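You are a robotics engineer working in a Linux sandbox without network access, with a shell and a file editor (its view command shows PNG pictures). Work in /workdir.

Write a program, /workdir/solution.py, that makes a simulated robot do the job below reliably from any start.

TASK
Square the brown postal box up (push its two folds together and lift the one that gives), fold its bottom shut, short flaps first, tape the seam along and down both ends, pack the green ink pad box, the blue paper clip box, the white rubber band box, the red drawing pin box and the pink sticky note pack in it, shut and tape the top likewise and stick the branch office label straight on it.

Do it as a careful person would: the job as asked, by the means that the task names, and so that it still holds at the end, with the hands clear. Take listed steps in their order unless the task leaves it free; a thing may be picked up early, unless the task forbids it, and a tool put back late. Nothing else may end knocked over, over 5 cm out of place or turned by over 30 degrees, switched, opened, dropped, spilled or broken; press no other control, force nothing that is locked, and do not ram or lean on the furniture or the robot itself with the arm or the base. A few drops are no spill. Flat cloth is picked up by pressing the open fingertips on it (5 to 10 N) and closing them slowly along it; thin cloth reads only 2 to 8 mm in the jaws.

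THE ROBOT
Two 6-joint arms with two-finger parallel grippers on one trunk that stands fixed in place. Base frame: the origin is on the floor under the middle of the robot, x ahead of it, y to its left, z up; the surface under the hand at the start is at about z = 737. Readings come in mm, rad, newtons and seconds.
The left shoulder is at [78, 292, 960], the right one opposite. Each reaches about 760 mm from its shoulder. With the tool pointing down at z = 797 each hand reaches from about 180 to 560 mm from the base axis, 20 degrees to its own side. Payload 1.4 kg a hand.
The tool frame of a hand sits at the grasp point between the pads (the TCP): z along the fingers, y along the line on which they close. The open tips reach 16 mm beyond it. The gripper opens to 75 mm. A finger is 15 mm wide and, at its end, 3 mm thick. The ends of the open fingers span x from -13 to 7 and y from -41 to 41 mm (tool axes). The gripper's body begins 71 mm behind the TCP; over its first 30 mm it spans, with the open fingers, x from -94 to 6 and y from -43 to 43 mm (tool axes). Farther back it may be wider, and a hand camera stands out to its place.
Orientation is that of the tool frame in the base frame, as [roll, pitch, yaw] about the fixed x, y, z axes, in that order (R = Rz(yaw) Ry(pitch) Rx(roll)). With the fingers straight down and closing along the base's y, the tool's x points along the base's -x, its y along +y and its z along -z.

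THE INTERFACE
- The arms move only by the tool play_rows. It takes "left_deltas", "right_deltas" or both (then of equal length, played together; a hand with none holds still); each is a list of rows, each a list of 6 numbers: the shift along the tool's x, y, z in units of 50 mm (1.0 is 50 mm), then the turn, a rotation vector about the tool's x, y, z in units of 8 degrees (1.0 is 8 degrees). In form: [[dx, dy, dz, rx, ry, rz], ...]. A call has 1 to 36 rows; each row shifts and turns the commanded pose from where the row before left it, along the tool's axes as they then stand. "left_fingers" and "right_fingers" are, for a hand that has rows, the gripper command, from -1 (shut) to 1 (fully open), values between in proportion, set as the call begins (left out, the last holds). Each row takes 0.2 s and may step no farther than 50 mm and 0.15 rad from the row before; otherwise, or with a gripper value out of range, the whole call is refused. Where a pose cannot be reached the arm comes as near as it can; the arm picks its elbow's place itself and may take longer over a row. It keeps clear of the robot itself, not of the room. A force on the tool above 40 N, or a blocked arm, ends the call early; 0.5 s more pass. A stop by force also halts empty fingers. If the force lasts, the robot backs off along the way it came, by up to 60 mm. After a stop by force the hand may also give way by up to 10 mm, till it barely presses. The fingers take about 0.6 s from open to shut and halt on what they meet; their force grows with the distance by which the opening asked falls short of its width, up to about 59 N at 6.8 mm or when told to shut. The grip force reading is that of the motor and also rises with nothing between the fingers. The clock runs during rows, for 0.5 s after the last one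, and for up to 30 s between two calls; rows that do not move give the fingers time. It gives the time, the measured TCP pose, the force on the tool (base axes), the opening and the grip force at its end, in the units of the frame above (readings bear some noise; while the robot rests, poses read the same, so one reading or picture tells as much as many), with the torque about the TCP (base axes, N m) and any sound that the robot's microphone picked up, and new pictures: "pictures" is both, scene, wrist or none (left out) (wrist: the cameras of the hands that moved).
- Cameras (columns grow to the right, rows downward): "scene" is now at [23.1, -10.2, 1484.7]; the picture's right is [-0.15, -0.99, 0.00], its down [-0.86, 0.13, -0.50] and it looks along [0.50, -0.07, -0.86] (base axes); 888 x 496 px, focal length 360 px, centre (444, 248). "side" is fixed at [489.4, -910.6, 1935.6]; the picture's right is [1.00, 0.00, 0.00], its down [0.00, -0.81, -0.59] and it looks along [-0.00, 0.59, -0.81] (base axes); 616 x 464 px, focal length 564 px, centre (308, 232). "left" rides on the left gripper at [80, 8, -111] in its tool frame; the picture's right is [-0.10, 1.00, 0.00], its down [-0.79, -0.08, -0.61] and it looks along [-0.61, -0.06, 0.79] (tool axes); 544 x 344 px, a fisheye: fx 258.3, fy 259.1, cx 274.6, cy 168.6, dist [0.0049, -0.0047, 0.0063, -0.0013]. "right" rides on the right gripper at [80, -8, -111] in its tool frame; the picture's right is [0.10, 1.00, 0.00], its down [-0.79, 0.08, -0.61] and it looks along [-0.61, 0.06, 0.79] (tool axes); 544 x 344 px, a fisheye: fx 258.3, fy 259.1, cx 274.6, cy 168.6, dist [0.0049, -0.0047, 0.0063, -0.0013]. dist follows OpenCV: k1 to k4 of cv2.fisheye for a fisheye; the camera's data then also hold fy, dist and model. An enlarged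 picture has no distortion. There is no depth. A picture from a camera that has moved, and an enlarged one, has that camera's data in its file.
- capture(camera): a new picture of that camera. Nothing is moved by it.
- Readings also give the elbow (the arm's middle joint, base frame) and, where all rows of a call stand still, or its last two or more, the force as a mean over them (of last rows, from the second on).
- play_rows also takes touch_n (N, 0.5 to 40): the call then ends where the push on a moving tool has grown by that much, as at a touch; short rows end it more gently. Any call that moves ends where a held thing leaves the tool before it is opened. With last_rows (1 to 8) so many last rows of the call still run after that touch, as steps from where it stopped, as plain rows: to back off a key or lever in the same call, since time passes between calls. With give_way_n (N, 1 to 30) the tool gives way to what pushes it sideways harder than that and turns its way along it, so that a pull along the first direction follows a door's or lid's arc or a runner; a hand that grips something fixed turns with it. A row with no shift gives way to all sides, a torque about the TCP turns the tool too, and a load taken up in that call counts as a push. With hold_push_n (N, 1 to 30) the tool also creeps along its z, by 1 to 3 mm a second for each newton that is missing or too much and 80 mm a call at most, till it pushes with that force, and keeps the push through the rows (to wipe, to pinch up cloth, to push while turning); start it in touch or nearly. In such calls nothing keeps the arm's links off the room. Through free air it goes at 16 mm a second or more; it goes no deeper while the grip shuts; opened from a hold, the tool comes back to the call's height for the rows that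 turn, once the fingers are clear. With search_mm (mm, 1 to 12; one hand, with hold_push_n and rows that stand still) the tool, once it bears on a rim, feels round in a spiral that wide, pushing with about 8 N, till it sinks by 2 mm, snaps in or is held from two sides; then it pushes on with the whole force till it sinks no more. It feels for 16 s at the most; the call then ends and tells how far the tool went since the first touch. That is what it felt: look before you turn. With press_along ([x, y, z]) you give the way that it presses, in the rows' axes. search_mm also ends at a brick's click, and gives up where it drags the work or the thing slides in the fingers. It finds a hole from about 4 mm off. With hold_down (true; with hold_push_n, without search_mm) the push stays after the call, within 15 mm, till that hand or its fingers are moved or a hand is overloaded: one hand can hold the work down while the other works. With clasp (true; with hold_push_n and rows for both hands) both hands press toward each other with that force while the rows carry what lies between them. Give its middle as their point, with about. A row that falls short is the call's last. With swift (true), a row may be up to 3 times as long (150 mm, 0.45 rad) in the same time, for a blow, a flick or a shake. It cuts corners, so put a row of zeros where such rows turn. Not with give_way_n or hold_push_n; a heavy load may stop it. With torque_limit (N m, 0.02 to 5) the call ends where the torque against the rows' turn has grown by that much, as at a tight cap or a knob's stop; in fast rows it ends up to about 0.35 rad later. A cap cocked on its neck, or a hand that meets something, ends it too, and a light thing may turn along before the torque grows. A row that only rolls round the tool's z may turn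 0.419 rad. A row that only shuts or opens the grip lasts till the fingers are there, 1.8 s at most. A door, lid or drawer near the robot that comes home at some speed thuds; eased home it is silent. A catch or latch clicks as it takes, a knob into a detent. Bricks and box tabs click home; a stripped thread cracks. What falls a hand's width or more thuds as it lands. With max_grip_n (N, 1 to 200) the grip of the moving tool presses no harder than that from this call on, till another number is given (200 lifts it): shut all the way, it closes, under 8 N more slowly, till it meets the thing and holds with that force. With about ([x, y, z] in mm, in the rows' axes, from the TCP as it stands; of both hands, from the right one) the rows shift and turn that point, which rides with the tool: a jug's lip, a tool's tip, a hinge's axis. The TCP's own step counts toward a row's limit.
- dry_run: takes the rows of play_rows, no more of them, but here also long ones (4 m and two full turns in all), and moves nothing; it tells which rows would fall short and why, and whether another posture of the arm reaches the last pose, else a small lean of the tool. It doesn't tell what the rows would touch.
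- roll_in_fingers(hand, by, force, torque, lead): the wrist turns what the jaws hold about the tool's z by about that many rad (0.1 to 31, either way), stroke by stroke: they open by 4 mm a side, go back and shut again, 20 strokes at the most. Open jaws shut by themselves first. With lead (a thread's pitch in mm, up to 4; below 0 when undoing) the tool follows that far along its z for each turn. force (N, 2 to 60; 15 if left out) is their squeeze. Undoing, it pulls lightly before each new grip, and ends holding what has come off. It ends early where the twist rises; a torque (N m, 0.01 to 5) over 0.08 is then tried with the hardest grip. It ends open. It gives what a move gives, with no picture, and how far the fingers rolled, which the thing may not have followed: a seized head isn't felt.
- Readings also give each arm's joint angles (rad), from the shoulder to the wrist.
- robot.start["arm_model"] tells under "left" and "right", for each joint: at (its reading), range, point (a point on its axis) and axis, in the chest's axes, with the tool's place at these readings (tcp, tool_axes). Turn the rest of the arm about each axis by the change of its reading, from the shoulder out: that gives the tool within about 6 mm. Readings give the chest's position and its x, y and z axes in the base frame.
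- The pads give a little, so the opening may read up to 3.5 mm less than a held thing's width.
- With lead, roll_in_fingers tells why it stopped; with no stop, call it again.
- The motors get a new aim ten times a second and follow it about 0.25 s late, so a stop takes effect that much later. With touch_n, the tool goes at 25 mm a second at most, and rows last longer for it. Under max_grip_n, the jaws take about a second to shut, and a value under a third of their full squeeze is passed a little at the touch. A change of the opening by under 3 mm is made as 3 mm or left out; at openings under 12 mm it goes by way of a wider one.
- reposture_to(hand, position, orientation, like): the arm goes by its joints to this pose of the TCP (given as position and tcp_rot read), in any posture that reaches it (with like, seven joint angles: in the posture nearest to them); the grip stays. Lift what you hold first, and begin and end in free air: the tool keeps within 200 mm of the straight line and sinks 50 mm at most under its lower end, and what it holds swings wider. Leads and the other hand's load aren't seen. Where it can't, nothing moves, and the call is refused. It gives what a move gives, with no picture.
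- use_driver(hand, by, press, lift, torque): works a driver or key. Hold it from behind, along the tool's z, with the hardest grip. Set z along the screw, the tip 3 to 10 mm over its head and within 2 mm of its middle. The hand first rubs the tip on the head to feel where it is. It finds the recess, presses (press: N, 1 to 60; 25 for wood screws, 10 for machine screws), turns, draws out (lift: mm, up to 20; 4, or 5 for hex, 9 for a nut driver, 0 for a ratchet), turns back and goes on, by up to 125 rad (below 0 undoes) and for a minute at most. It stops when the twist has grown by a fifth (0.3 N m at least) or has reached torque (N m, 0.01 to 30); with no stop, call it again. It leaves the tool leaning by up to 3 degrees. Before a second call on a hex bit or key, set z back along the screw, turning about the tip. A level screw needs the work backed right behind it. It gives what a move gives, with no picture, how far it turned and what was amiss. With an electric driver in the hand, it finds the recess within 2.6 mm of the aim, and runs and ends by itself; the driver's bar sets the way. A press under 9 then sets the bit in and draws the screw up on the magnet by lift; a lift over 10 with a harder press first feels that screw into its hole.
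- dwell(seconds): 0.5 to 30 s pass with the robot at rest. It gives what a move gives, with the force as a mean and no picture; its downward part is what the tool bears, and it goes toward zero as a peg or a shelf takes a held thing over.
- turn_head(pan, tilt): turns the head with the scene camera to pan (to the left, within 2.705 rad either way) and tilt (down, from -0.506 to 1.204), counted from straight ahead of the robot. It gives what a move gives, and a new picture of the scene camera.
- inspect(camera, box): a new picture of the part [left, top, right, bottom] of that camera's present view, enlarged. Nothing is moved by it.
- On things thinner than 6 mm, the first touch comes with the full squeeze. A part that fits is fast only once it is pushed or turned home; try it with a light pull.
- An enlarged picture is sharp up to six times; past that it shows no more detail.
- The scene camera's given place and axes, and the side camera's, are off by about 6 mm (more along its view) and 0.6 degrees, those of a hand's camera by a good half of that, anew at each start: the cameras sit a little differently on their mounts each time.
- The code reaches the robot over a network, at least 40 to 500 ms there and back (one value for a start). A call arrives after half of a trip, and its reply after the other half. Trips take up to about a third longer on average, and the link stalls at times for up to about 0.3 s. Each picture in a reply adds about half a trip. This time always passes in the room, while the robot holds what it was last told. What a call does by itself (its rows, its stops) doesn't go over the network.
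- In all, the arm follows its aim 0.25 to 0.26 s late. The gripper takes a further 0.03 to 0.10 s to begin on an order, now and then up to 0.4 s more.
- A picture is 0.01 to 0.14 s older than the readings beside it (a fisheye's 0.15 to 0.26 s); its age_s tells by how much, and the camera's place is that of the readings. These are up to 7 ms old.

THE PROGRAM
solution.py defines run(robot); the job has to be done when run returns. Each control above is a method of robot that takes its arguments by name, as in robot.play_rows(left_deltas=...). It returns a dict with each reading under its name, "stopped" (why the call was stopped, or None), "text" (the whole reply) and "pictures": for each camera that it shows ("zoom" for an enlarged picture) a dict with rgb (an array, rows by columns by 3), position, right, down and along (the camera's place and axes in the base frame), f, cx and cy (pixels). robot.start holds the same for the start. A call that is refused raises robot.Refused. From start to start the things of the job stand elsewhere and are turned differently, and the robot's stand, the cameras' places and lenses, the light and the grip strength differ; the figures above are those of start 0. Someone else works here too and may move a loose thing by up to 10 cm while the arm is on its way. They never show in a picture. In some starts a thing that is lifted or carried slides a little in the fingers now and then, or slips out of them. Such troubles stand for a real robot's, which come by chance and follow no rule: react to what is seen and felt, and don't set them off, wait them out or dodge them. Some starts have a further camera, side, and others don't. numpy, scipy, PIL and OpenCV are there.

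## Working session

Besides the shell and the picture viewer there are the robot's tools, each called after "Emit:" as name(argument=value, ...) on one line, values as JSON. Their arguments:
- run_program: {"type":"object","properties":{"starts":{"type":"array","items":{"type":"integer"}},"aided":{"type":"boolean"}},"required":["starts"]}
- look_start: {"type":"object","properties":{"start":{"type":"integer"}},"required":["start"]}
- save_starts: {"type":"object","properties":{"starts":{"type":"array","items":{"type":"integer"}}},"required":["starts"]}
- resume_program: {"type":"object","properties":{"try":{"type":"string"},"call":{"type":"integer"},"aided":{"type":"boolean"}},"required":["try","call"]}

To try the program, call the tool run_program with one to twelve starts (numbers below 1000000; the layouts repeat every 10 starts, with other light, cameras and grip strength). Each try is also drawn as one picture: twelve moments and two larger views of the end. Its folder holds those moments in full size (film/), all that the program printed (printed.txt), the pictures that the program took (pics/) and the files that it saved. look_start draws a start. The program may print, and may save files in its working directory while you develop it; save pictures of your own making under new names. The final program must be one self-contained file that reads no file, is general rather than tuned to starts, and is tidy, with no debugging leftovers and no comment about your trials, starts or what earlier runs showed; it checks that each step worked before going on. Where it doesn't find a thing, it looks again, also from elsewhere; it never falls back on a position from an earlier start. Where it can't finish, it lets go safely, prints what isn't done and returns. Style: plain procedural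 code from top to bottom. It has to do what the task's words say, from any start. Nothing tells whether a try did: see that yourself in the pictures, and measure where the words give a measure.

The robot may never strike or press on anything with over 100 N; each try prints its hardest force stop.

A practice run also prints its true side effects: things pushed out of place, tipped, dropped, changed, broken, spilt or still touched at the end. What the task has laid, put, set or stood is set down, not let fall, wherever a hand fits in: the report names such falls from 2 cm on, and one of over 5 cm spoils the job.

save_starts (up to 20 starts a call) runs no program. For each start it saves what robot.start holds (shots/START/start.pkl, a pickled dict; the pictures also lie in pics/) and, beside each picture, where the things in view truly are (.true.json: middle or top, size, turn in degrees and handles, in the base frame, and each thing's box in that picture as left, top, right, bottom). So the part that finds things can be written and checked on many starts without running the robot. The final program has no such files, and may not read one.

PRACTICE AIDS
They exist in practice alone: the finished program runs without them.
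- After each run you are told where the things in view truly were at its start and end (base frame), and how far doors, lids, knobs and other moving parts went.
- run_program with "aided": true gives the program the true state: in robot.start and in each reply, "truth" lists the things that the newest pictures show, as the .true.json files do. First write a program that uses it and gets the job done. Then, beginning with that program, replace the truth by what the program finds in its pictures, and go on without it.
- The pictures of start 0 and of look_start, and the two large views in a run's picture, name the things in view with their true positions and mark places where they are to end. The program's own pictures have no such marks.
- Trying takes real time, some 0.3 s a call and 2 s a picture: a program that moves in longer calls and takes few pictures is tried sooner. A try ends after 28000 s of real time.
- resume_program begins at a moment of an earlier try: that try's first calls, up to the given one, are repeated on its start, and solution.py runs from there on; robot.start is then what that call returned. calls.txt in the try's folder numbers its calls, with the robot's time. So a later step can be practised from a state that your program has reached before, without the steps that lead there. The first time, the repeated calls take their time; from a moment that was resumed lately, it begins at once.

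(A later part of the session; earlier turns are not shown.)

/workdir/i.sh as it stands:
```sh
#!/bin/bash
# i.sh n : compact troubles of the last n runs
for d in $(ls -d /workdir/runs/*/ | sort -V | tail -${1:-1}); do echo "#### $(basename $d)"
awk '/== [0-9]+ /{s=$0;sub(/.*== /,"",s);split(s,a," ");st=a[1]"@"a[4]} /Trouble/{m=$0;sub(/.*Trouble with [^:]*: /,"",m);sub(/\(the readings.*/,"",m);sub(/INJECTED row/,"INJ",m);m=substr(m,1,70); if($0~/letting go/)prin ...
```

Emit:
run_program(starts=[156,159,162,163,166,169,171,172], aided=true)

```text
start 156: the program ran to its end; ended at 384 s after 127 calls; force stops 1, the hardest at 40 N; side effects: none; picture: runs/126_start156/film.png
truly, at the start (base frame, mm): green ink pad box middle [482.0, 236.0, 760.0], turned 87.0 degrees; brown postal box inside top [413.0, 27.0, 819.0], turned -87.0 degrees; blue paper clip box middle [592.0, 231.0, 762.0], turned 87.0 degrees; white rubber band box middle [418.0, 329.0, 764.0], turned 87.0 degrees; red drawing pin box middle [600.0, 321.0, 763.0], turned 87.0 degrees; pink sticky note pack middle [512.0, 325.0, 765.0], turned 87.0 degrees; branch office label middle [492.0, -503.0, 816.0], turned -90.0 degrees; brown postal box back bottom flap middle [377.0, -125.0, 752.0], turned to 0.0 degrees (shut 90.0, open 0.0); brown postal box front bottom flap middle [369.0, 25.0, 743.0], turned to 0.0 degrees (shut 90.0, open 0.0); brown postal box left bottom flap middle [371.0, 60.0, 749.0], turned to 0.0 degrees (shut 90.0, open 0.0); brown postal box right bottom flap middle [383.0, -160.0, 745.0], turned to -0.0 degrees (shut 90.0, open 0.0); brown postal box back wall middle [461.0, -120.0, 752.0], turned to 178.0 degrees (shut 90.0, open 0.0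); brown postal box left wall middle [451.0, 64.0, 749.0], turned to 2.0 degrees (shut 90.0, open 0.0); brown postal box right wall middle [463.0, -156.0, 745.0], turned to 2.0 degrees (shut 90.0, open 0.0); brown postal box back top flap middle [545.0, -116.0, 752.0], turned to 0.0 degrees (shut 90.0, open 0.0); brown postal box front top flap middle [537.0, 34.0, 743.0], turned to 0.0 degrees (shut 90.0, open 0.0)
truly, at the end (base frame, mm): brown postal box middle [393.0, -55.0, 862.0], turned -54.0 degrees; green ink pad box middle [482.0, 236.0, 760.0], turned 87.0 degrees; brown postal box inside top [456.0, -11.0, 902.0], turned -54.0 degrees; blue paper clip box middle [592.0, 231.0, 762.0], turned 87.0 degrees; white rubber band box middle [418.0, 329.0, 764.0], turned 87.0 degrees; red drawing pin box middle [600.0, 321.0, 763.0], turned 87.0 degrees; pink sticky note pack middle [512.0, 325.0, 765.0], turned 87.0 degrees; branch office label middle [492.0, -503.0, 816.0], turned -90.0 degrees; brown postal box front bottom flap middle [393.0, -55.0, 946.0], turned to 0.2 degrees (shut 90.0, open 0.0); brown postal box left bottom flap middle [392.0, 78.0, 942.0], turned to 0.0 degrees (shut 90.0, open 0.0); brown postal box back bottom flap middle [521.0, 30.0, 946.0], turned to -0.0 degrees (shut 90.0, open 0.0); brown postal box left wall middle [392.0, 78.0, 862.0], turned to 87.9 degrees (shut 90.0, open 0.0); brown postal box right bottom flap middle [522.0, -104.0, 942.0], turned to 0.0 degrees (shut 90.0, open 0.0); brown postal box back wall middle [521.0, 30.0, 862.0], turned to 92.1 degrees (shut 90.0, open 0.0); brown postal box right wall middle [522.0, -104.0, 862.0], turned to 87.9 degrees (shut 90.0, open 0.0); brown postal box left top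 flap middle [392.0, 78.0, 783.0], turned to 0.0 degrees (shut 90.0, open 0.0)
truly, parts that move: brown postal box back bottom flap turns from 90 (shut) to 0 (open) degrees: 0 at the start, -13.1 to 0 on the way, -0 at the end; brown postal box front bottom flap turns from 90 (shut) to 0 (open) degrees: 0 at the start, 0 to 0.2 on the way, 0.2 at the end; brown postal box left bottom flap turns from 90 (shut) to 0 (open) degrees: 0 at the start, 0 to 0 on the way, 0 at the end; brown postal box right bottom flap turns from 90 (shut) to 0 (open) degrees: -0 at the start, -0 to -0 on the way, 0 at the end; brown postal box back wall turns from 90 (shut) to 0 (open) degrees: 178 at the start, 45 to 178 on the way, 92.1 at the end; brown postal box left wall turns from 90 (shut) to 0 (open) degrees: 2 at the start, 2 to 135 on the way, 87.9 at the end; brown postal box right wall turns from 90 (shut) to 0 (open) degrees: 2 at the start, 2 to 135 on the way, 87.9 at the end; brown postal box back top flap turns from 90 (shut) to 0 (open) degrees: 0 at the start, 0 to 0 on the way, 0 at the end

start 159: the program ran to its end; ended at 1695 s after 656 calls; force stops 1, the hardest at 40 N; side effects: none; picture: runs/126_start159/film.png
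truly, at the start (base frame, mm): green ink pad box middle [562.0, 263.0, 750.0], turned -100.0 degrees; brown postal box inside top [446.0, -40.0, 810.0], turned -94.0 degrees; blue paper clip box middle [453.0, 282.0, 752.0], turned -100.0 degrees; white rubber band box middle [614.0, 163.0, 754.0], turned -100.0 degrees; red drawing pin box middle [434.0, 194.0, 753.0], turned -100.0 degrees; pink sticky note pack middle [521.0, 179.0, 755.0], turned -100.0 degrees; branch office label middle [451.0, -566.0, 807.0], turned -80.0 degrees; brown postal box back bottom flap middle [393.0, -187.0, 742.0], turned to 0.0 degrees (shut 90.0, open 0.0); brown postal box front bottom flap middle [402.0, -37.0, 733.0], turned to 0.0 degrees (shut 90.0, open 0.0); brown postal box right bottom flap middle [394.0, -222.0, 736.0], turned to -0.0 degrees (shut 90.0, open 0.0); brown postal box left bottom flap middle [408.0, -3.0, 740.0], turned to 0.0 degrees (shut 90.0, open 0.0); brown postal box back wall middle [476.0, -192.0, 742.0], turned to 178.0 degrees (shut 90.0, open 0.0); brown postal box right wall middle [474.0, -228.0, 736.0], turned to 2.0 degrees (shut 90.0, open 0.0); brown postal box left wall middle [488.0, -8.0, 740.0], turned to 2.0 degrees (shut 90.0, open 0.0); brown postal box back top flap middle [560.0, -198.0, 742.0], turned to 0.0 degrees (shut 90.0, open 0.0); brown postal box front top flap middle [570.0, -48.0, 733.0], turned to 0.0 degrees (shut 90.0, open 0.0)
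truly, at the end (base frame, mm): brown postal box middle [521.0, 14.0, 779.0], turned -42.0 degrees; green ink pad box middle [526.0, -59.0, 779.0], turned -131.0 degrees; brown postal box inside top [470.0, -43.0, 739.0], turned -42.0 degrees; blue paper clip box middle [455.0, -67.0, 750.0], turned -131.0 degrees; white rubber band box middle [540.0, -60.0, 754.0], turned -135.0 degrees; red drawing pin box middle [490.0, -15.0, 751.0], turned -131.0 degrees; pink sticky note pack middle [501.0, -114.0, 755.0], turned -129.0 degrees; branch office label middle [497.0, -27.0, 826.0], turned 47.0 degrees; label feeder middle [477.0, -562.0, 769.0], turned -80.0 degrees; red tape gun middle [445.0, -393.0, 760.0], turned -8.0 degrees; brown postal box left wall middle [388.0, 30.0, 779.0], turned to 87.9 degrees (shut 90.0, open 0.0); brown postal box left top flap middle [418.0, 5.0, 821.0], turned to 89.9 degrees (shut 90.0, open 0.0); goods board middle [533.0, 223.0, 735.0], turned -100.0 degrees; brown postal box front top flap middle [496.0, -14.0, 824.0], turned to 90.2 degrees (shut 90.0, open 0.0); brown postal box left bottom flap middle [418.0, 5.0, 737.0], turned to 89.7 degrees (shut 90.0, open 0.0)
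truly, parts that move: brown postal box back bottom flap turns from 90 (shut) to 0 (open) degrees: 0 at the start, -12.7 to 90.3 on the way, 90 at the end; brown postal box front bottom flap turns from 90 (shut) to 0 (open) degrees: 0 at the start, -1.6 to 90.3 on the way, 90 at the end; brown postal box right bottom flap turns from 90 (shut) to 0 (open) degrees: -0 at the start, -0 to 111.8 on the way, 89.7 at the end; brown postal box left bottom flap turns from 90 (shut) to 0 (open) degrees: 0 at the start, 0 to 109.3 on the way, 89.7 at the end; brown postal box back wall turns from 90 (shut) to 0 (open) degrees: 178 at the start, 45 to 178 on the way, 92.1 at the end; brown postal box right wall turns from 90 (shut) to 0 (open) degrees: 2 at the start, 2 to 135 on the way, 87.9 at the end; brown postal box left wall turns from 90 (shut) to 0 (open) degrees: 2 at the start, 2 to 135 on the way, 87.9 at the end; brown postal box back top flap turns from 90 (shut) to 0 (open) degrees: 0 at the start, -1.7 to 90.3 on the way, 90.2 at the end

start 162: the program ran to its end; ended at 1593 s after 624 calls; force stops 0; side effects: none; picture: runs/126_start162/film.png
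truly, at the start (base frame, mm): green ink pad box middle [392.0, 503.0, 750.0], turned -75.0 degrees; brown postal box inside top [412.0, 206.0, 810.0], turned -76.0 degrees; blue paper clip box middle [286.0, 475.0, 752.0], turned -75.0 degrees; white rubber band box middle [481.0, 433.0, 754.0], turned -75.0 degrees; red drawing pin box middle [305.0, 387.0, 753.0], turned -75.0 degrees; pink sticky note pack middle [390.0, 409.0, 755.0], turned -75.0 degrees; branch office label middle [580.0, -300.0, 806.0], turned -52.0 degrees; brown postal box back bottom flap middle [405.0, 50.0, 742.0], turned to 0.0 degrees (shut 90.0, open 0.0); brown postal box right bottom flap middle [417.0, 16.0, 736.0], turned to -0.0 degrees (shut 90.0, open 0.0); brown postal box front bottom flap middle [369.0, 195.0, 733.0], turned to 0.0 degrees (shut 90.0, open 0.0); brown postal box back wall middle [486.0, 70.0, 742.0], turned to 178.0 degrees (shut 90.0, open 0.0); brown postal box right wall middle [495.0, 35.0, 736.0], turned to 2.0 degrees (shut 90.0, open 0.0); brown postal box left bottom flap middle [364.0, 230.0, 740.0], turned to 0.0 degrees (shut 90.0, open 0.0); goods board middle [382.0, 454.0, 735.0], turned -75.0 degrees; red tape gun middle [519.0, -138.0, 760.0], turned 13.0 degrees; brown postal box left wall middle [442.0, 249.0, 740.0], turned to 2.0 degrees (shut 90.0, open 0.0)
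truly, at the end (base frame, mm): brown postal box middle [552.0, 153.0, 779.0], turned -44.0 degrees; brown postal box inside top [499.0, 98.0, 739.0], turned -44.0 degrees; blue paper clip box middle [482.0, 74.0, 750.0], turned -135.0 degrees; white rubber band box middle [570.0, 75.0, 753.0], turned -135.0 degrees; red drawing pin box middle [517.0, 127.0, 751.0], turned -134.0 degrees; branch office label middle [523.0, 117.0, 826.0], turned 46.0 degrees; brown postal box back top flap middle [472.0, 70.0, 824.0], turned to 90.1 degrees (shut 90.0, open 0.0); brown postal box right top flap middle [552.0, 47.0, 821.0], turned to 89.8 degrees (shut 90.0, open 0.0); brown postal box left top flap middle [445.0, 149.0, 821.0], turned to 89.8 degrees (shut 90.0, open 0.0); brown postal box front top flap middle [526.0, 126.0, 824.0], turned to 90.2 degrees (shut 90.0, open 0.0); brown postal box back wall middle [445.0, 43.0, 779.0], turned to 89.8 degrees (shut 90.0, open 0.0); brown postal box left wall middle [418.0, 175.0, 779.0], turned to 90.2 degrees (shut 90.0, open 0.0); brown postal box right wall middle [579.0, 21.0, 779.0], turned to 90.2 degrees (shut 90.0, open 0.0); brown postal box back bottom flap middle [472.0, 70.0, 733.0], turned to 90.0 degrees (shut 90.0, open 0.0); brown postal box left bottom flap middle [445.0, 149.0, 737.0], turned to 89.7 degrees (shut 90.0, open 0.0); brown postal box front bottom flap middle [526.0, 126.0, 733.0], turned to 90.0 degrees (shut 90.0, open 0.0)
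truly, parts that move: brown postal box back bottom flap turns from 90 (shut) to 0 (open) degrees: 0 at the start, -15.2 to 90.1 on the way, 90 at the end; brown postal box right bottom flap turns from 90 (shut) to 0 (open) degrees: -0 at the start, -0 to 109.4 on the way, 89.7 at the end; brown postal box front bottom flap turns from 90 (shut) to 0 (open) degrees: 0 at the start, -1.3 to 90.3 on the way, 90 at the end; brown postal box back wall turns from 90 (shut) to 0 (open) degrees: 178 at the start, 45 to 178 on the way, 89.8 at the end; brown postal box right wall turns from 90 (shut) to 0 (open) degrees: 2 at the start, 2 to 135 on the way, 90.2 at the end; brown postal box left bottom flap turns from 90 (shut) to 0 (open) degrees: 0 at the start, 0 to 119 on the way, 89.7 at the end; brown postal box left wall turns from 90 (shut) to 0 (open) degrees: 2 at the start, 2 to 135 on the way, 90.2 at the end; brown postal box back top flap turns from 90 (shut) to 0 (open) degrees: 0 at the start, -1.8 to 90.3 on the way, 90.1 at the end

start 163: the program ran to its end; ended at 1670 s after 676 calls; force stops 0; side effects: none; picture: runs/126_start163/film.png
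truly, at the start (base frame, mm): brown postal box middle [494.0, 145.0, 748.0], turned -102.0 degrees; green ink pad box middle [517.0, 435.0, 766.0], turned -92.0 degrees; brown postal box inside top [455.0, 153.0, 825.0], turned -102.0 degrees; blue paper clip box middle [407.0, 438.0, 768.0], turned -92.0 degrees; white rubber band box middle [582.0, 343.0, 770.0], turned -92.0 degrees; red drawing pin box middle [400.0, 348.0, 769.0], turned -92.0 degrees; pink sticky note pack middle [488.0, 345.0, 771.0], turned -92.0 degrees; branch office label middle [406.0, -366.0, 822.0], turned -100.0 degrees; brown postal box back bottom flap middle [381.0, 16.0, 758.0], turned to 0.0 degrees (shut 90.0, open 0.0); brown postal box right bottom flap middle [377.0, -19.0, 751.0], turned to -0.0 degrees (shut 90.0, open 0.0); brown postal box left bottom flap middle [423.0, 196.0, 755.0], turned to 0.0 degrees (shut 90.0, open 0.0); brown postal box right wall middle [455.0, -36.0, 751.0], turned to 2.0 degrees (shut 90.0, open 0.0); brown postal box back wall middle [463.0, -2.0, 758.0], turned to 178.0 degrees (shut 90.0, open 0.0); goods board middle [494.0, 390.0, 751.0], turned -92.0 degrees; brown postal box front bottom flap middle [412.0, 163.0, 748.0], turned to 0.0 degrees (shut 90.0, open 0.0); brown postal box left wall middle [501.0, 179.0, 755.0], turned to 2.0 degrees (shut 90.0, open 0.0)
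truly, at the end (base frame, mm): brown postal box middle [524.0, 143.0, 794.0], turned -23.0 degrees; green ink pad box middle [549.0, 73.0, 795.0], turned -114.0 degrees; brown postal box inside top [493.0, 73.0, 755.0], turned -23.0 degrees; blue paper clip box middle [484.0, 44.0, 765.0], turned -113.0 degrees; white rubber band box middle [562.0, 73.0, 769.0], turned -118.0 degrees; red drawing pin box middle [496.0, 109.0, 766.0], turned -112.0 degrees; pink sticky note pack middle [542.0, 15.0, 770.0], turned -113.0 degrees; branch office label middle [507.0, 101.0, 842.0], turned -114.0 degrees; brown postal box left top flap middle [426.0, 102.0, 836.0], turned to 89.9 degrees (shut 90.0, open 0.0); brown postal box front top flap middle [509.0, 108.0, 840.0], turned to 90.2 degrees (shut 90.0, open 0.0); brown postal box back top flap middle [478.0, 37.0, 840.0], turned to 90.2 degrees (shut 90.0, open 0.0); brown postal box left wall middle [391.0, 117.0, 794.0], turned to 89.8 degrees (shut 90.0, open 0.0); brown postal box right top flap middle [561.0, 43.0, 836.0], turned to 89.9 degrees (shut 90.0, open 0.0); brown postal box back wall middle [463.0, 2.0, 794.0], turned to 90.2 degrees (shut 90.0, open 0.0); brown postal box left bottom flap middle [426.0, 102.0, 752.0], turned to 89.7 degrees (shut 90.0, open 0.0); brown postal box front bottom flap middle [509.0, 108.0, 748.0], turned to 90.0 degrees (shut 90.0, open 0.0)
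truly, parts that move: brown postal box back bottom flap turns from 90 (shut) to 0 (open) degrees: 0 at the start, -13.8 to 90.3 on the way, 90 at the end; brown postal box right bottom flap turns from 90 (shut) to 0 (open) degrees: -0 at the start, -0 to 109.7 on the way, 89.7 at the end; brown postal box left bottom flap turns from 90 (shut) to 0 (open) degrees: 0 at the start, -0.3 to 110.3 on the way, 89.7 at the end; brown postal box right wall turns from 90 (shut) to 0 (open) degrees: 2 at the start, 2 to 135 on the way, 89.8 at the end; brown postal box back wall turns from 90 (shut) to 0 (open) degrees: 178 at the start, 45 to 178 on the way, 90.2 at the end; brown postal box front bottom flap turns from 90 (shut) to 0 (open) degrees: 0 at the start, -0.9 to 90.3 on the way, 90 at the end; brown postal box left wall turns from 90 (shut) to 0 (open) degrees: 2 at the start, 2 to 135 on the way, 89.8 at the end; brown postal box left top flap turns from 90 (shut) to 0 (open) degrees: 0 at the start, 0 to 110.7 on the way, 89.9 at the end

start 166: the program ran to its end; ended at 422 s after 164 calls; force stops 1, the hardest at 40 N; side effects: none; picture: runs/126_start166/film.png
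truly, at the start (base frame, mm): brown postal box middle [453.0, 29.0, 751.0], turned -87.0 degrees; green ink pad box middle [482.0, 236.0, 768.0], turned 87.0 degrees; brown postal box inside top [413.0, 27.0, 827.0], turned -87.0 degrees; blue paper clip box middle [592.0, 231.0, 770.0], turned 87.0 degrees; white rubber band box middle [418.0, 329.0, 772.0], turned 87.0 degrees; red drawing pin box middle [600.0, 321.0, 771.0], turned 87.0 degrees; pink sticky note pack middle [512.0, 325.0, 773.0], turned 87.0 degrees; branch office label middle [492.0, -503.0, 824.0], turned -90.0 degrees; brown postal box back bottom flap middle [377.0, -125.0, 760.0], turned to 0.0 degrees (shut 90.0, open 0.0); brown postal box left bottom flap middle [371.0, 60.0, 757.0], turned to 0.0 degrees (shut 90.0, open 0.0); brown postal box right bottom flap middle [383.0, -160.0, 753.0], turned to -0.0 degrees (shut 90.0, open 0.0); goods board middle [506.0, 280.0, 753.0], turned 87.0 degrees; brown postal box front bottom flap middle [369.0, 25.0, 751.0], turned to 0.0 degrees (shut 90.0, open 0.0); brown postal box left wall middle [451.0, 64.0, 757.0], turned to 2.0 degrees (shut 90.0, open 0.0); brown postal box back wall middle [461.0, -120.0, 760.0], turned to 178.0 degrees (shut 90.0, open 0.0); brown postal box right wall middle [463.0, -156.0, 753.0], turned to 2.0 degrees (shut 90.0, open 0.0)
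truly, at the end (base frame, mm): brown postal box middle [258.0, -52.0, 870.0], turned -75.0 degrees; green ink pad box middle [482.0, 236.0, 768.0], turned 87.0 degrees; brown postal box inside top [332.0, -33.0, 910.0], turned -75.0 degrees; blue paper clip box middle [592.0, 231.0, 770.0], turned 87.0 degrees; white rubber band box middle [418.0, 329.0, 772.0], turned 87.0 degrees; red drawing pin box middle [600.0, 321.0, 771.0], turned 87.0 degrees; pink sticky note pack middle [512.0, 325.0, 773.0], turned 87.0 degrees; branch office label middle [492.0, -503.0, 824.0], turned -90.0 degrees; brown postal box right bottom flap middle [362.0, -150.0, 950.0], turned to -0.0 degrees (shut 90.0, open 0.0); brown postal box left bottom flap middle [306.0, 66.0, 950.0], turned to 0.0 degrees (shut 90.0, open 0.0); brown postal box back bottom flap middle [409.0, -31.0, 954.0], turned to 1.5 degrees (shut 90.0, open 0.0); brown postal box front bottom flap middle [258.0, -52.0, 954.0], turned to 0.1 degrees (shut 90.0, open 0.0); brown postal box right wall middle [363.0, -150.0, 870.0], turned to 82.8 degrees (shut 90.0, open 0.0); brown postal box left wall middle [306.0, 66.0, 870.0], turned to 82.8 degrees (shut 90.0, open 0.0); brown postal box back wall middle [410.0, -31.0, 870.0], turned to 97.2 degrees (shut 90.0, open 0.0); brown postal box left top flap middle [306.0, 66.0, 790.0], turned to 0.0 degrees (shut 90.0, open 0.0)
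truly, parts that move: brown postal box back bottom flap turns from 90 (shut) to 0 (open) degrees: 0 at the start, -13.4 to 1.6 on the way, 1.5 at the end; brown postal box left bottom flap turns from 90 (shut) to 0 (open) degrees: 0 at the start, 0 to 0 on the way, 0 at the end; brown postal box right bottom flap turns from 90 (shut) to 0 (open) degrees: -0 at the start, -0 to -0 on the way, -0 at the end; brown postal box front bottom flap turns from 90 (shut) to 0 (open) degrees: 0 at the start, 0 to 0.1 on the way, 0.1 at the end; brown postal box left wall turns from 90 (shut) to 0 (open) degrees: 2 at the start, 2 to 135 on the way, 82.8 at the end; brown postal box back wall turns from 90 (shut) to 0 (open) degrees: 178 at the start, 45 to 178 on the way, 97.2 at the end; brown postal box right wall turns from 90 (shut) to 0 (open) degrees: 2 at the start, 2 to 135 on the way, 82.8 at the end; brown postal box back top flap turns from 90 (shut) to 0 (open) degrees: 0 at the start, -0.1 to 0 on the way, -0.1 at the end

start 169: the program ran to its end; ended at 2357 s after 825 calls; force stops 0; side effects: none; picture: runs/126_start169/film.png
truly, at the start (base frame, mm): green ink pad box middle [562.0, 263.0, 760.0], turned -100.0 degrees; brown postal box inside top [446.0, -40.0, 820.0], turned -94.0 degrees; blue paper clip box middle [453.0, 282.0, 762.0], turned -100.0 degrees; white rubber band box middle [614.0, 163.0, 764.0], turned -100.0 degrees; red drawing pin box middle [434.0, 194.0, 763.0], turned -100.0 degrees; pink sticky note pack middle [521.0, 179.0, 765.0], turned -100.0 degrees; branch office label middle [451.0, -566.0, 817.0], turned -80.0 degrees; brown postal box back bottom flap middle [393.0, -187.0, 752.0],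 turned to 0.0 degrees (shut 90.0, open 0.0); brown postal box front bottom flap middle [402.0, -37.0, 743.0], turned to 0.0 degrees (shut 90.0, open 0.0); brown postal box left bottom flap middle [408.0, -3.0, 750.0], turned to 0.0 degrees (shut 90.0, open 0.0); brown postal box back wall middle [476.0, -192.0, 752.0], turned to 178.0 degrees (shut 90.0, open 0.0); brown postal box right wall middle [474.0, -228.0, 746.0], turned to 2.0 degrees (shut 90.0, open 0.0); brown postal box left wall middle [488.0, -8.0, 750.0], turned to 2.0 degrees (shut 90.0, open 0.0); brown postal box back top flap middle [560.0, -198.0, 752.0], turned to 0.0 degrees (shut 90.0, open 0.0); brown postal box right top flap middle [554.0, -232.0, 746.0], turned to -0.0 degrees (shut 90.0, open 0.0); brown postal box front top flap middle [570.0, -48.0, 743.0], turned to 0.0 degrees (shut 90.0, open 0.0)
truly, at the end (base frame, mm): brown postal box middle [535.0, 100.0, 789.0], turned -27.0 degrees; green ink pad box middle [560.0, 27.0, 789.0], turned -117.0 degrees; brown postal box inside top [500.0, 32.0, 749.0], turned -27.0 degrees; blue paper clip box middle [488.0, 5.0, 760.0], turned -117.0 degrees; white rubber band box middle [570.0, 31.0, 764.0], turned -120.0 degrees; red drawing pin box middle [508.0, 64.0, 761.0], turned -116.0 degrees; pink sticky note pack middle [546.0, -40.0, 765.0], turned -110.0 degrees; branch office label middle [516.0, 56.0, 836.0], turned 63.0 degrees; brown postal box left top flap middle [435.0, 65.0, 831.0], turned to 89.8 degrees (shut 90.0, open 0.0); brown postal box front top flap middle [517.0, 66.0, 834.0], turned to 90.1 degrees (shut 90.0, open 0.0); brown postal box back top flap middle [483.0, -3.0, 834.0], turned to 90.1 degrees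 (shut 90.0, open 0.0); brown postal box left wall middle [400.0, 82.0, 789.0], turned to 89.7 degrees (shut 90.0, open 0.0); brown postal box right top flap middle [566.0, -2.0, 831.0], turned to 89.8 degrees (shut 90.0, open 0.0); brown postal box back wall middle [466.0, -37.0, 789.0], turned to 90.3 degrees (shut 90.0, open 0.0); brown postal box left bottom flap middle [435.0, 65.0, 747.0], turned to 89.7 degrees (shut 90.0, open 0.0); brown postal box front bottom flap middle [517.0, 66.0, 743.0], turned to 90.0 degrees (shut 90.0, open 0.0)
truly, parts that move: brown postal box back bottom flap turns from 90 (shut) to 0 (open) degrees: 0 at the start, -13.4 to 90.3 on the way, 90 at the end; brown postal box front bottom flap turns from 90 (shut) to 0 (open) degrees: 0 at the start, -1.7 to 90.3 on the way, 90 at the end; brown postal box left bottom flap turns from 90 (shut) to 0 (open) degrees: 0 at the start, 0 to 115.3 on the way, 89.7 at the end; brown postal box back wall turns from 90 (shut) to 0 (open) degrees: 178 at the start, 45 to 178 on the way, 90.3 at the end; brown postal box right wall turns from 90 (shut) to 0 (open) degrees: 2 at the start, 2 to 135 on the way, 89.7 at the end; brown postal box left wall turns from 90 (shut) to 0 (open) degrees: 2 at the start, 2 to 135 on the way, 89.7 at the end; brown postal box back top flap turns from 90 (shut) to 0 (open) degrees: 0 at the start, -2.4 to 90.3 on the way, 90.1 at the end; brown postal box right top flap turns from 90 (shut) to 0 (open) degrees: -0 at the start, -1.4 to 109.3 on the way, 89.8 at the end

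start 171: the program ran to its end; ended at 1641 s after 587 calls; force stops 0; side effects: none; picture: runs/126_start171/film.png
truly, at the start (base frame, mm): green ink pad box middle [455.0, 477.0, 761.0], turned -86.0 degrees; brown postal box inside top [500.0, 170.0, 820.0], turned -65.0 degrees; blue paper clip box middle [345.0, 469.0, 763.0], turned -86.0 degrees; white rubber band box middle [529.0, 392.0, 765.0], turned -86.0 degrees; red drawing pin box middle [348.0, 379.0, 764.0], turned -86.0 degrees; pink sticky note pack middle [435.0, 385.0, 766.0], turned -86.0 degrees; branch office label middle [605.0, -331.0, 817.0], turned -74.0 degrees; brown postal box front bottom flap middle [460.0, 151.0, 743.0], turned to 0.0 degrees (shut 90.0, open 0.0); brown postal box back bottom flap middle [523.0, 15.0, 753.0], turned to 0.0 degrees (shut 90.0, open 0.0); brown postal box left bottom flap middle [448.0, 185.0, 750.0], turned to 0.0 degrees (shut 90.0, open 0.0); brown postal box right bottom flap middle [541.0, -15.0, 746.0], turned to -0.0 degrees (shut 90.0, open 0.0); goods board middle [436.0, 430.0, 746.0], turned -86.0 degrees; brown postal box back wall middle [599.0, 50.0, 753.0], turned to 178.0 degrees (shut 90.0, open 0.0); brown postal box left wall middle [521.0, 218.0, 750.0], turned to 2.0 degrees (shut 90.0, open 0.0); brown postal box right wall middle [614.0, 18.0, 746.0], turned to 2.0 degrees (shut 90.0, open 0.0); red tape gun middle [577.0, -171.0, 771.0], turned 13.0 degrees
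truly, at the end (base frame, mm): brown postal box middle [561.0, 142.0, 789.0], turned -27.0 degrees; green ink pad box middle [584.0, 73.0, 790.0], turned -118.0 degrees; brown postal box inside top [526.0, 73.0, 750.0], turned -27.0 degrees; blue paper clip box middle [509.0, 41.0, 760.0], turned -115.0 degrees; white rubber band box middle [594.0, 77.0, 764.0], turned -117.0 degrees; red drawing pin box middle [528.0, 110.0, 761.0], turned -117.0 degrees; pink sticky note pack middle [569.0, 13.0, 765.0], turned -116.0 degrees; branch office label middle [544.0, 103.0, 837.0], turned 61.0 degrees; brown postal box back top flap middle [508.0, 39.0, 835.0], turned to 90.1 degrees (shut 90.0, open 0.0); brown postal box left top flap middle [460.0, 107.0, 831.0], turned to 89.8 degrees (shut 90.0, open 0.0); brown postal box front top flap middle [544.0, 108.0, 835.0], turned to 89.8 degrees (shut 90.0, open 0.0); brown postal box back wall middle [491.0, 5.0, 789.0], turned to 89.9 degrees (shut 90.0, open 0.0); brown postal box right top flap middle [592.0, 40.0, 831.0], turned to 89.8 degrees (shut 90.0, open 0.0); brown postal box left wall middle [426.0, 124.0, 789.0], turned to 90.1 degrees (shut 90.0, open 0.0); brown postal box back bottom flap middle [508.0, 39.0, 743.0], turned to 90.0 degrees (shut 90.0, open 0.0); brown postal box left bottom flap middle [460.0, 107.0, 747.0], turned to 89.7 degrees (shut 90.0, open 0.0)
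truly, parts that move: brown postal box front bottom flap turns from 90 (shut) to 0 (open) degrees: 0 at the start, -0.9 to 90.3 on the way, 90 at the end; brown postal box back bottom flap turns from 90 (shut) to 0 (open) degrees: 0 at the start, -14.4 to 90.3 on the way, 90 at the end; brown postal box left bottom flap turns from 90 (shut) to 0 (open) degrees: 0 at the start, 0 to 115.3 on the way, 89.7 at the end; brown postal box right bottom flap turns from 90 (shut) to 0 (open) degrees: -0 at the start, -0 to 109.2 on the way, 89.7 at the end; brown postal box back wall turns from 90 (shut) to 0 (open) degrees: 178 at the start, 45 to 178 on the way, 89.9 at the end; brown postal box left wall turns from 90 (shut) to 0 (open) degrees: 2 at the start, 2 to 135 on the way, 90.1 at the end; brown postal box right wall turns from 90 (shut) to 0 (open) degrees: 2 at the start, 2 to 135 on the way, 90.1 at the end; brown postal box left top flap turns from 90 (shut) to 0 (open) degrees: 0 at the start, 0 to 121.1 on the way, 89.8 at the end

start 172: the program ran to its end; ended at 57 s after 14 calls; force stops 0; side effects: none; picture: runs/126_start172/film.png
truly, at the start (base frame, mm): green ink pad box middle [392.0, 503.0, 752.0], turned -75.0 degrees; brown postal box inside top [412.0, 206.0, 811.0], turned -76.0 degrees; blue paper clip box middle [286.0, 475.0, 754.0], turned -75.0 degrees; white rubber band box middle [481.0, 433.0, 756.0], turned -75.0 degrees; red drawing pin box middle [305.0, 387.0, 755.0], turned -75.0 degrees; pink sticky note pack middle [390.0, 409.0, 757.0], turned -75.0 degrees; branch office label middle [580.0, -300.0, 808.0], turned -52.0 degrees; brown postal box back bottom flap middle [405.0, 50.0, 744.0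], turned to 0.0 degrees (shut 90.0, open 0.0); brown postal box right bottom flap middle [417.0, 16.0, 737.0], turned to -0.0 degrees (shut 90.0, open 0.0); brown postal box front bottom flap middle [369.0, 195.0, 734.0], turned to 0.0 degrees (shut 90.0, open 0.0); goods board middle [382.0, 454.0, 737.0], turned -75.0 degrees; brown postal box back wall middle [486.0, 70.0, 744.0], turned to 178.0 degrees (shut 90.0, open 0.0); brown postal box left bottom flap middle [364.0, 230.0, 741.0], turned to 0.0 degrees (shut 90.0, open 0.0); brown postal box right wall middle [495.0, 35.0, 737.0], turned to 2.0 degrees (shut 90.0, open 0.0); brown postal box left wall middle [442.0, 249.0, 741.0], turned to 2.0 degrees (shut 90.0, open 0.0); brown postal box left top flap middle [519.0, 269.0, 741.0], turned to 0.0 degrees (shut 90.0, open 0.0)
truly, at the end (base frame, mm): green ink pad box middle [392.0, 503.0, 752.0], turned -75.0 degrees; brown postal box inside top [412.0, 206.0, 811.0], turned -76.0 degrees; blue paper clip box middle [286.0, 475.0, 754.0], turned -75.0 degrees; white rubber band box middle [481.0, 433.0, 756.0], turned -75.0 degrees; red drawing pin box middle [305.0, 387.0, 755.0], turned -75.0 degrees; pink sticky note pack middle [390.0, 409.0, 757.0], turned -75.0 degrees; branch office label middle [580.0, -300.0, 808.0], turned -52.0 degrees; brown postal box left wall middle [442.0, 249.0, 741.0], turned to 2.0 degrees (shut 90.0, open 0.0); brown postal box left bottom flap middle [364.0, 230.0, 741.0], turned to 0.0 degrees (shut 90.0, open 0.0); brown postal box front bottom flap middle [369.0, 195.0, 734.0], turned to 0.0 degrees (shut 90.0, open 0.0); brown postal box left top flap middle [519.0, 269.0, 741.0], turned to 0.0 degrees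 (shut 90.0, open 0.0); brown postal box front top flap middle [531.0, 235.0, 734.0], turned to 0.0 degrees (shut 90.0, open 0.0); label feeder middle [600.0, -284.0, 770.0], turned -52.0 degrees; goods board middle [382.0, 454.0, 737.0], turned -75.0 degrees; red tape gun middle [519.0, -138.0, 762.0], turned 13.0 degrees; brown postal box back wall middle [486.0, 70.0, 744.0], turned to 178.0 degrees (shut 90.0, open 0.0)
truly, parts that move: brown postal box back bottom flap turns from 90 (shut) to 0 (open) degrees: 0 at the start, 0 to 0 on the way, 0 at the end; brown postal box right bottom flap turns from 90 (shut) to 0 (open) degrees: -0 at the start, -0 to -0 on the way, -0 at the end; brown postal box front bottom flap turns from 90 (shut) to 0 (open) degrees: 0 at the start, 0 to 0 on the way, 0 at the end; brown postal box back wall turns from 90 (shut) to 0 (open) degrees: 178 at the start, 178 to 178 on the way, 178 at the end; brown postal box left bottom flap turns from 90 (shut) to 0 (open) degrees: 0 at the start, 0 to 0 on the way, 0 at the end; brown postal box right wall turns from 90 (shut) to 0 (open) degrees: 2 at the start, 2 to 2 on the way, 2 at the end; brown postal box left wall turns from 90 (shut) to 0 (open) degrees: 2 at the start, 2 to 2 on the way, 2 at the end; brown postal box left top flap turns from 90 (shut) to 0 (open) degrees: 0 at the start, 0 to 0 on the way, 0 at the end
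```

```bash
cd /workdir && ./i.sh 8
```

```text
#### 126_start156
1@14 41 square_up fold_past_square -> stopped in row 12 (right hand): the force on the tool passed its limit
2@45 52 stand_up carry carry_pinched fingers -> INJ 1/5 line 1595.
2@45 61 stand_up carry approach look_at_box -> the postal box was not found as it should stand.
2@45 70 stand_up carry approach look_at_box -> the postal box was not found as it should stand.
2@45 79 stand_up carry approach look_at_box -> the postal box was not found as it should stand.
2@45 88 stand_up carry approach look_at_box -> the postal box was not found as it should stand.
2@45 97 stand_up carry approach look_at_box -> the postal box was not found as it should stand.
2@45 106 stand_up carry approach look_at_box -> the postal box was not found as it should stand.
2@45 115 stand_up carry approach look_at_box -> the postal box was not found as it should stand.
2@45 124 stand_up carry approach look_at_box -> the postal box was not found as it should stand.
GAVE UP
#### 126_start159
1@14 41 square_up fold_past_square -> stopped in row 12 (right hand): the force on the tool passed its limit
5@83 104 fold_near_flap shut_near_flap -> INJ 7/12 line 1773.
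8@131 147 tape_seam use_gun turn_gun set_down -> INJ 3/3 line 1985.
10@220 224 set_for_packing bring_box carry approach look_from travel -> INJ 11/17 line 534.
16@334 355 crease_top crease_short_flap -> INJ 6/8 line 1732.
16@334 374 crease_top crease_short_flap -> the short flap did not fold.
20@448 462 turn_for_taping bring_box carry approach look_from travel -> INJ 11/22 line 534.
21@476 492 tape_seam use_gun lay_strip -> INJ 11/13 line 2089.
23@555 581 lay_label -> INJ 4/5 line 2355.
23@555 590 lay_label take_label look_for -> the branch office label was not found.
23@555 599 lay_label take_label look_for -> the branch office label was not found.
23@555 608 lay_label take_label look_for -> the branch office label was not found.
23@555 617 lay_label take_label look_for -> the branch office label was not found.
23@555 626 lay_label take_label look_for -> the branch office label was not found.
23@555 635 lay_label take_label look_for -> the branch office label was not found.
23@555 644 lay_label take_label look_for -> the branch office label was not found.
23@555 653 lay_label take_label look_for -> the branch office label was not found.
GAVE UP
#### 126_start162
6@101 111 fold_far_flap -> INJ 10/22 line 1821.
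9@202 231 overturn carry carry_clasped -> INJ 2/17 line 1583.
14@314 328 pack_next put_in -> INJ 8/13 line 2197.
18@413 419 fold_near_flap flatten_short_flaps -> INJ 3/16 line 1780.
18@413 441 fold_near_flap shut_near_flap -> INJ 3/7 line 1762.
19@445 458 fold_far_flap -> INJ 13/20 line 1823.
19@445 472 fold_far_flap -> INJ 8/9 line 1821.
21@508 519 tape_seam use_gun take_gun settle -> INJ 2/2 line 1968.
end call 622 t 1590.4
#### 126_start163
2@43 49 stand_up carry carry_pinched -> INJ 3/6 line 1594.
3@63 71 crease_short_flap fingers -> INJ 5/5 line 1728.
8@156 192 tape_seam use_gun lay_strip roll_along -> INJ 2/11 line 2077.
11@280 294 pack_next put_in -> INJ 9/13 line 2197.
11@280 324 pack_next packed look_at_box look_at look_from travel -> INJ 10/11 line 534.
13@346 357 pack_next put_in fingers -> INJ 3/5 line 2188.
15@397 404 pack_next put_in -> INJ 2/6 line 2186.
16@425 441 crease_top crease_short_flap -> INJ 5/5 line 1727.
17@459 474 crease_short_flap -> INJ 2/4 line 1738.
17@459 491 crease_short_flap -> INJ 3/12 line 1734.
18@509 526 fold_near_flap shut_near_flap -> INJ 2/7 line 1762.
19@530 541 fold_far_flap -> INJ 9/16 line 1821.
end call 674 t 1667.3
#### 126_start166
1@14 28 square_up bear_on_folds settle -> INJ 1/2 line 1249.
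1@14 46 square_up bear_on_folds settle -> INJ 1/2 line 1249.
1@14 75 square_up fold_past_square -> stopped in row 12 (right hand): the force on the tool passed its limit
2@79 89 stand_up carry carry_pinched fingers -> INJ 3/3 line 1600.
2@79 98 stand_up carry approach look_at_box -> the postal box was not found as it should stand.
2@79 107 stand_up carry approach look_at_box -> the postal box was not found as it should stand.
2@79 116 stand_up carry approach look_at_box -> the postal box was not found as it should stand.
2@79 125 stand_up carry approach look_at_box -> the postal box was not found as it should stand.
2@79 134 stand_up carry approach look_at_box -> the postal box was not found as it should stand.
2@79 143 stand_up carry approach look_at_box -> the postal box was not found as it should stand.
2@79 152 stand_up carry approach look_at_box -> the postal box was not found as it should stand.
2@79 161 stand_up carry approach look_at_box -> the postal box was not found as it should stand.
GAVE UP
#### 126_start169
1@14 52 square_up fold_past_square -> INJ 7/8 line 1276.
3@93 101 crease_short_flap -> INJ 2/10 line 1732.
3@93 112 crease_short_flap fingers -> INJ 4/5 line 1728.
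3@93 125 crease_short_flap -> INJ 4/5 line 1732.
4@143 154 crease_short_flap -> INJ 2/8 line 1732.
5@172 187 fold_near_flap shut_near_flap -> INJ 6/6 line 1762.
7@233 242 turn_for_taping bring_box carry carry_clasped -> INJ 3/9 line 1583.
7@233 263 turn_for_taping bring_box carry carry_clasped -> INJ 3/5 line 1583.
8@280 323 tape_seam use_gun lay_strip travel -> the arms did not get through.
8@280 350 tape_seam use_gun lay_strip roll_along -> INJ 15/27 line 2077.
8@280 395 tape_seam use_gun put_back set_down -> INJ 1/4 line 1986.
10@433 441 set_for_packing bring_box carry carry_pinched -> INJ 6/8 line 1598.
12@473 486 pack_next put_in settle -> INJ 2/2 line 2198.
12@473 513 pack_next put_in -> INJ 2/3 line 2208.
16@573 587 crease_top crease_short_flap approach look_from travel -> INJ 18/18 line 534.
16@573 597 crease_top crease_short_flap -> INJ 3/5 line 1727.
16@573 610 crease_top crease_short_flap -> INJ 1/5 line 1732.
19@672 682 fold_far_flap -> INJ 12/15 line 1821.
23@772 780 lay_label take_label reach_for bring_in_reach look_for look_at look_from travel -> INJ 3/20 line 534.
23@772 799 lay_label take_label -> INJ 8/19 line 2319.
end call 823 t 2352.2
#### 126_start171
12@266 273 pack_next put_in reach_for -> the white rubber band box has been moved.
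18@388 403 fold_near_flap shut_near_flap -> INJ 6/6 line 1762.
19@427 438 fold_far_flap -> INJ 4/6 line 1821.
20@454 468 turn_for_taping bring_box carry approach look_from travel -> INJ 11/19 line 534.
end call 585 t 1637.3
#### 126_start172
0@0 14 survey take_stock -> the red drawing pin box was not found.
AttributeError: 'types.SimpleNamespace' object has no attribute 'box'
```

```bash
cd /workdir && ls && wc -l src/*.py && cat src/90_main.py
```

```text
__pycache__
build.py
dev.py
ed
ends.py
exp.py
final.py
final_solution.py
full.py
i.sh
inject.py
job.py
l.sh
last.sh
lib.py
lint.py
lu.py
mock.py
mocks.sh
mont.py
off.py
old
outs.sh
pics
runs
s.sh
shots
solution.py
src
start0
stress.py
sub.py
t.py
t1.py
t2.py
v
vf.py
which.py
wrapper.py
x.sh
    93 src/00_basics.py
   112 src/10_arm.py
   159 src/20_motion.py
   170 src/30_plan.py
    90 src/40_camera.py
   112 src/45_survey.py
   119 src/50_fit.py
   300 src/55_things.py
   141 src/60_square.py
   287 src/62_carry.py
   221 src/64_fold.py
   306 src/70_tape.py
    98 src/75_pack.py
   143 src/80_label.py
   128 src/90_main.py
  2479 total
# ---------------------------------------------------------------- the job

PLATFORM, MAST = (-36, 0, 412, 860, 0, 870), (-10, 0, 90, 90, 0, 1500)


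def begin(robot):
    S.robot, S.reply, S.scene_error = robot, robot.start, NO_ERROR
    S.arm = {hand: SimpleNamespace(error=USUAL_ERROR, load=None, gap=gap(hand), heading=np.zeros(6),
                                   sent=Aim(*read_pose(hand), at=NIL)) for hand in HANDS}
    for hand in HANDS:
        take_over(hand)
    S.view = {camera: view_of(robot.start["pictures"][camera], camera) for camera in HANDS + ("scene",)}
    S.table = 825  # until the table has been seen, keep well above it and short of its far half
    S.solids = {"robot": solids_of([PLATFORM, MAST], np.zeros(4)),
                "card": solids_of([(750, 0, 400, 900, 0, 1020)], np.zeros(4))}
    S.place, S.box_seen, S.heard, S.strip_laid = {}, None, "", False
    S.random, S.squeeze = np.random.default_rng(0), 18


def take_off(hand):
    """Draw a hand back and up till it is clear of everything."""
    arm, now = S.arm[hand], shifted(feel(hand, NIL), NIL)
    if arm.load and arm.load.thing is not LABEL and gap(hand) < 10:
        S.place[arm.load.thing.name] = np.r_[now.p[:2], S.table, 0]
        arm.load = None
    way = [opened(now, 0 if arm.load else min(75, gap(hand) + 12))]
    while len(way) < 14 and clearance({hand: cover(hand, joints_for(hand, way[-1:])[0])})[0] < 15:
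        steps = [shifted(way[-1], 15 * unit(Z - back * now.R[:, 2])) for back in sorted((0, 0.7, 2), reverse=len(way) < 3)]
        way.append(easiest((rate({hand: [step]}, S.solids.keys() - {"robot"}, step) for step in steps), enough=2).choice)
    move({hand: way[:1] + list(itertools.takewhile(lambda aim: joints_for(hand, [aim])[1][0] > 0, way[1:]))}, mm=12)


def let_go(kept=LABEL):
    """After a mishap, take the hands off the box, and put back what they still hold unless it is to be kept."""
    for hand in HANDS:
        for _ in range(2):
            with contextlib.suppress(Strayed):
                take_off(hand)
                break
    for hand in HANDS:
        if S.arm[hand].load and S.arm[hand].load.thing is not kept:
            put_back(hand)


def withdraw():
    let_go(kept=None)
    travel({hand: resting(hand) for hand in HANDS})


def stand_up():
    if S.box.lying:
        carry(place_for(azimuth(S.home), (), 90).choice if S.box.lower_flaps else place_for(azimuth(S.home), FOLDING, 90).choice, 90)
    if S.box.lying:
        raise Failed("the box still lies on its side")


def turn_for_taping():
    bring_box(azimuth(S.home) + 55, plan_taping)


def overturn():
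    if not S.box.lower_flaps:
        bring_box(azimuth(S.home) + 20, lambda box: plan_overturning(box, box.place))
        carry(place_for(S.box.place[3], (), 180).choice, 180)
    stand_up()
    if not S.box.lower_flaps:
        raise Failed("the box still stands bottom up")


def set_for_packing():
    S.packing = packing_order()
    bring_box(azimuth(S.home), plan_all_packing)


def shutting(end):
    return [(f"creasing the right {end} flap", crease_short_flap, "right", "left"),
            (f"creasing the left {end} flap", crease_short_flap, "left", "right"),
            (f"folding the near {end} flap", fold_near_flap),
            (f"folding the far {end} flap", fold_far_flap),
            (f"turning the box for taping its {end}", turn_for_taping),
            (f"taping the {end}", tape_seam)]


STEPS = [("looking round", survey),
         ("squaring the box up", square_up),
         ("standing it bottom up", stand_up),
         *shutting("bottom"),
         ("turning the box over", overturn),
         ("setting it for packing", set_for_packing),
         *[(f"packing thing {index + 1} of {len(GOODS)}", pack_next) for index in range(len(GOODS))],
         *shutting("top"),
         ("putting the tape gun back", put_gun_home),
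         ("laying the label on", lay_label),
         ("pressing the label down", press_label)]
ATTEMPTS = 9


def recover(name, mishap):
    """Tell of a mishap and get the hands clear."""
    print(f"Trouble with {name}: {mishap}.")
    troubled()  # DEV
    for _ in range(3):
        try:
            return let_go()
        except (Failed, S.robot.Refused) as further:
            print(f"Trouble with letting go: {further}.")


def carried_out(name, step, *arguments):
    """Try a step until it has worked. Tells whether it did."""
    for S.setbacks in range(ATTEMPTS):
        try:
            step(*arguments)
            return True
        except (Failed, S.robot.Refused) as mishap:
            recover(name, mishap)
    return False


def run(robot):
    begin(robot)
    undone, stuck = [], False
    for name, step, *arguments in STEPS:
        if stuck or not carried_out(name, step, *arguments):
            undone.append(name)
            stuck = stuck or step is not put_gun_home
    carried_out("taking the hands away", withdraw)
    print("Not done: " + "; ".join(undone) + "." if undone else "The parcel is packed, taped and labelled.")
```

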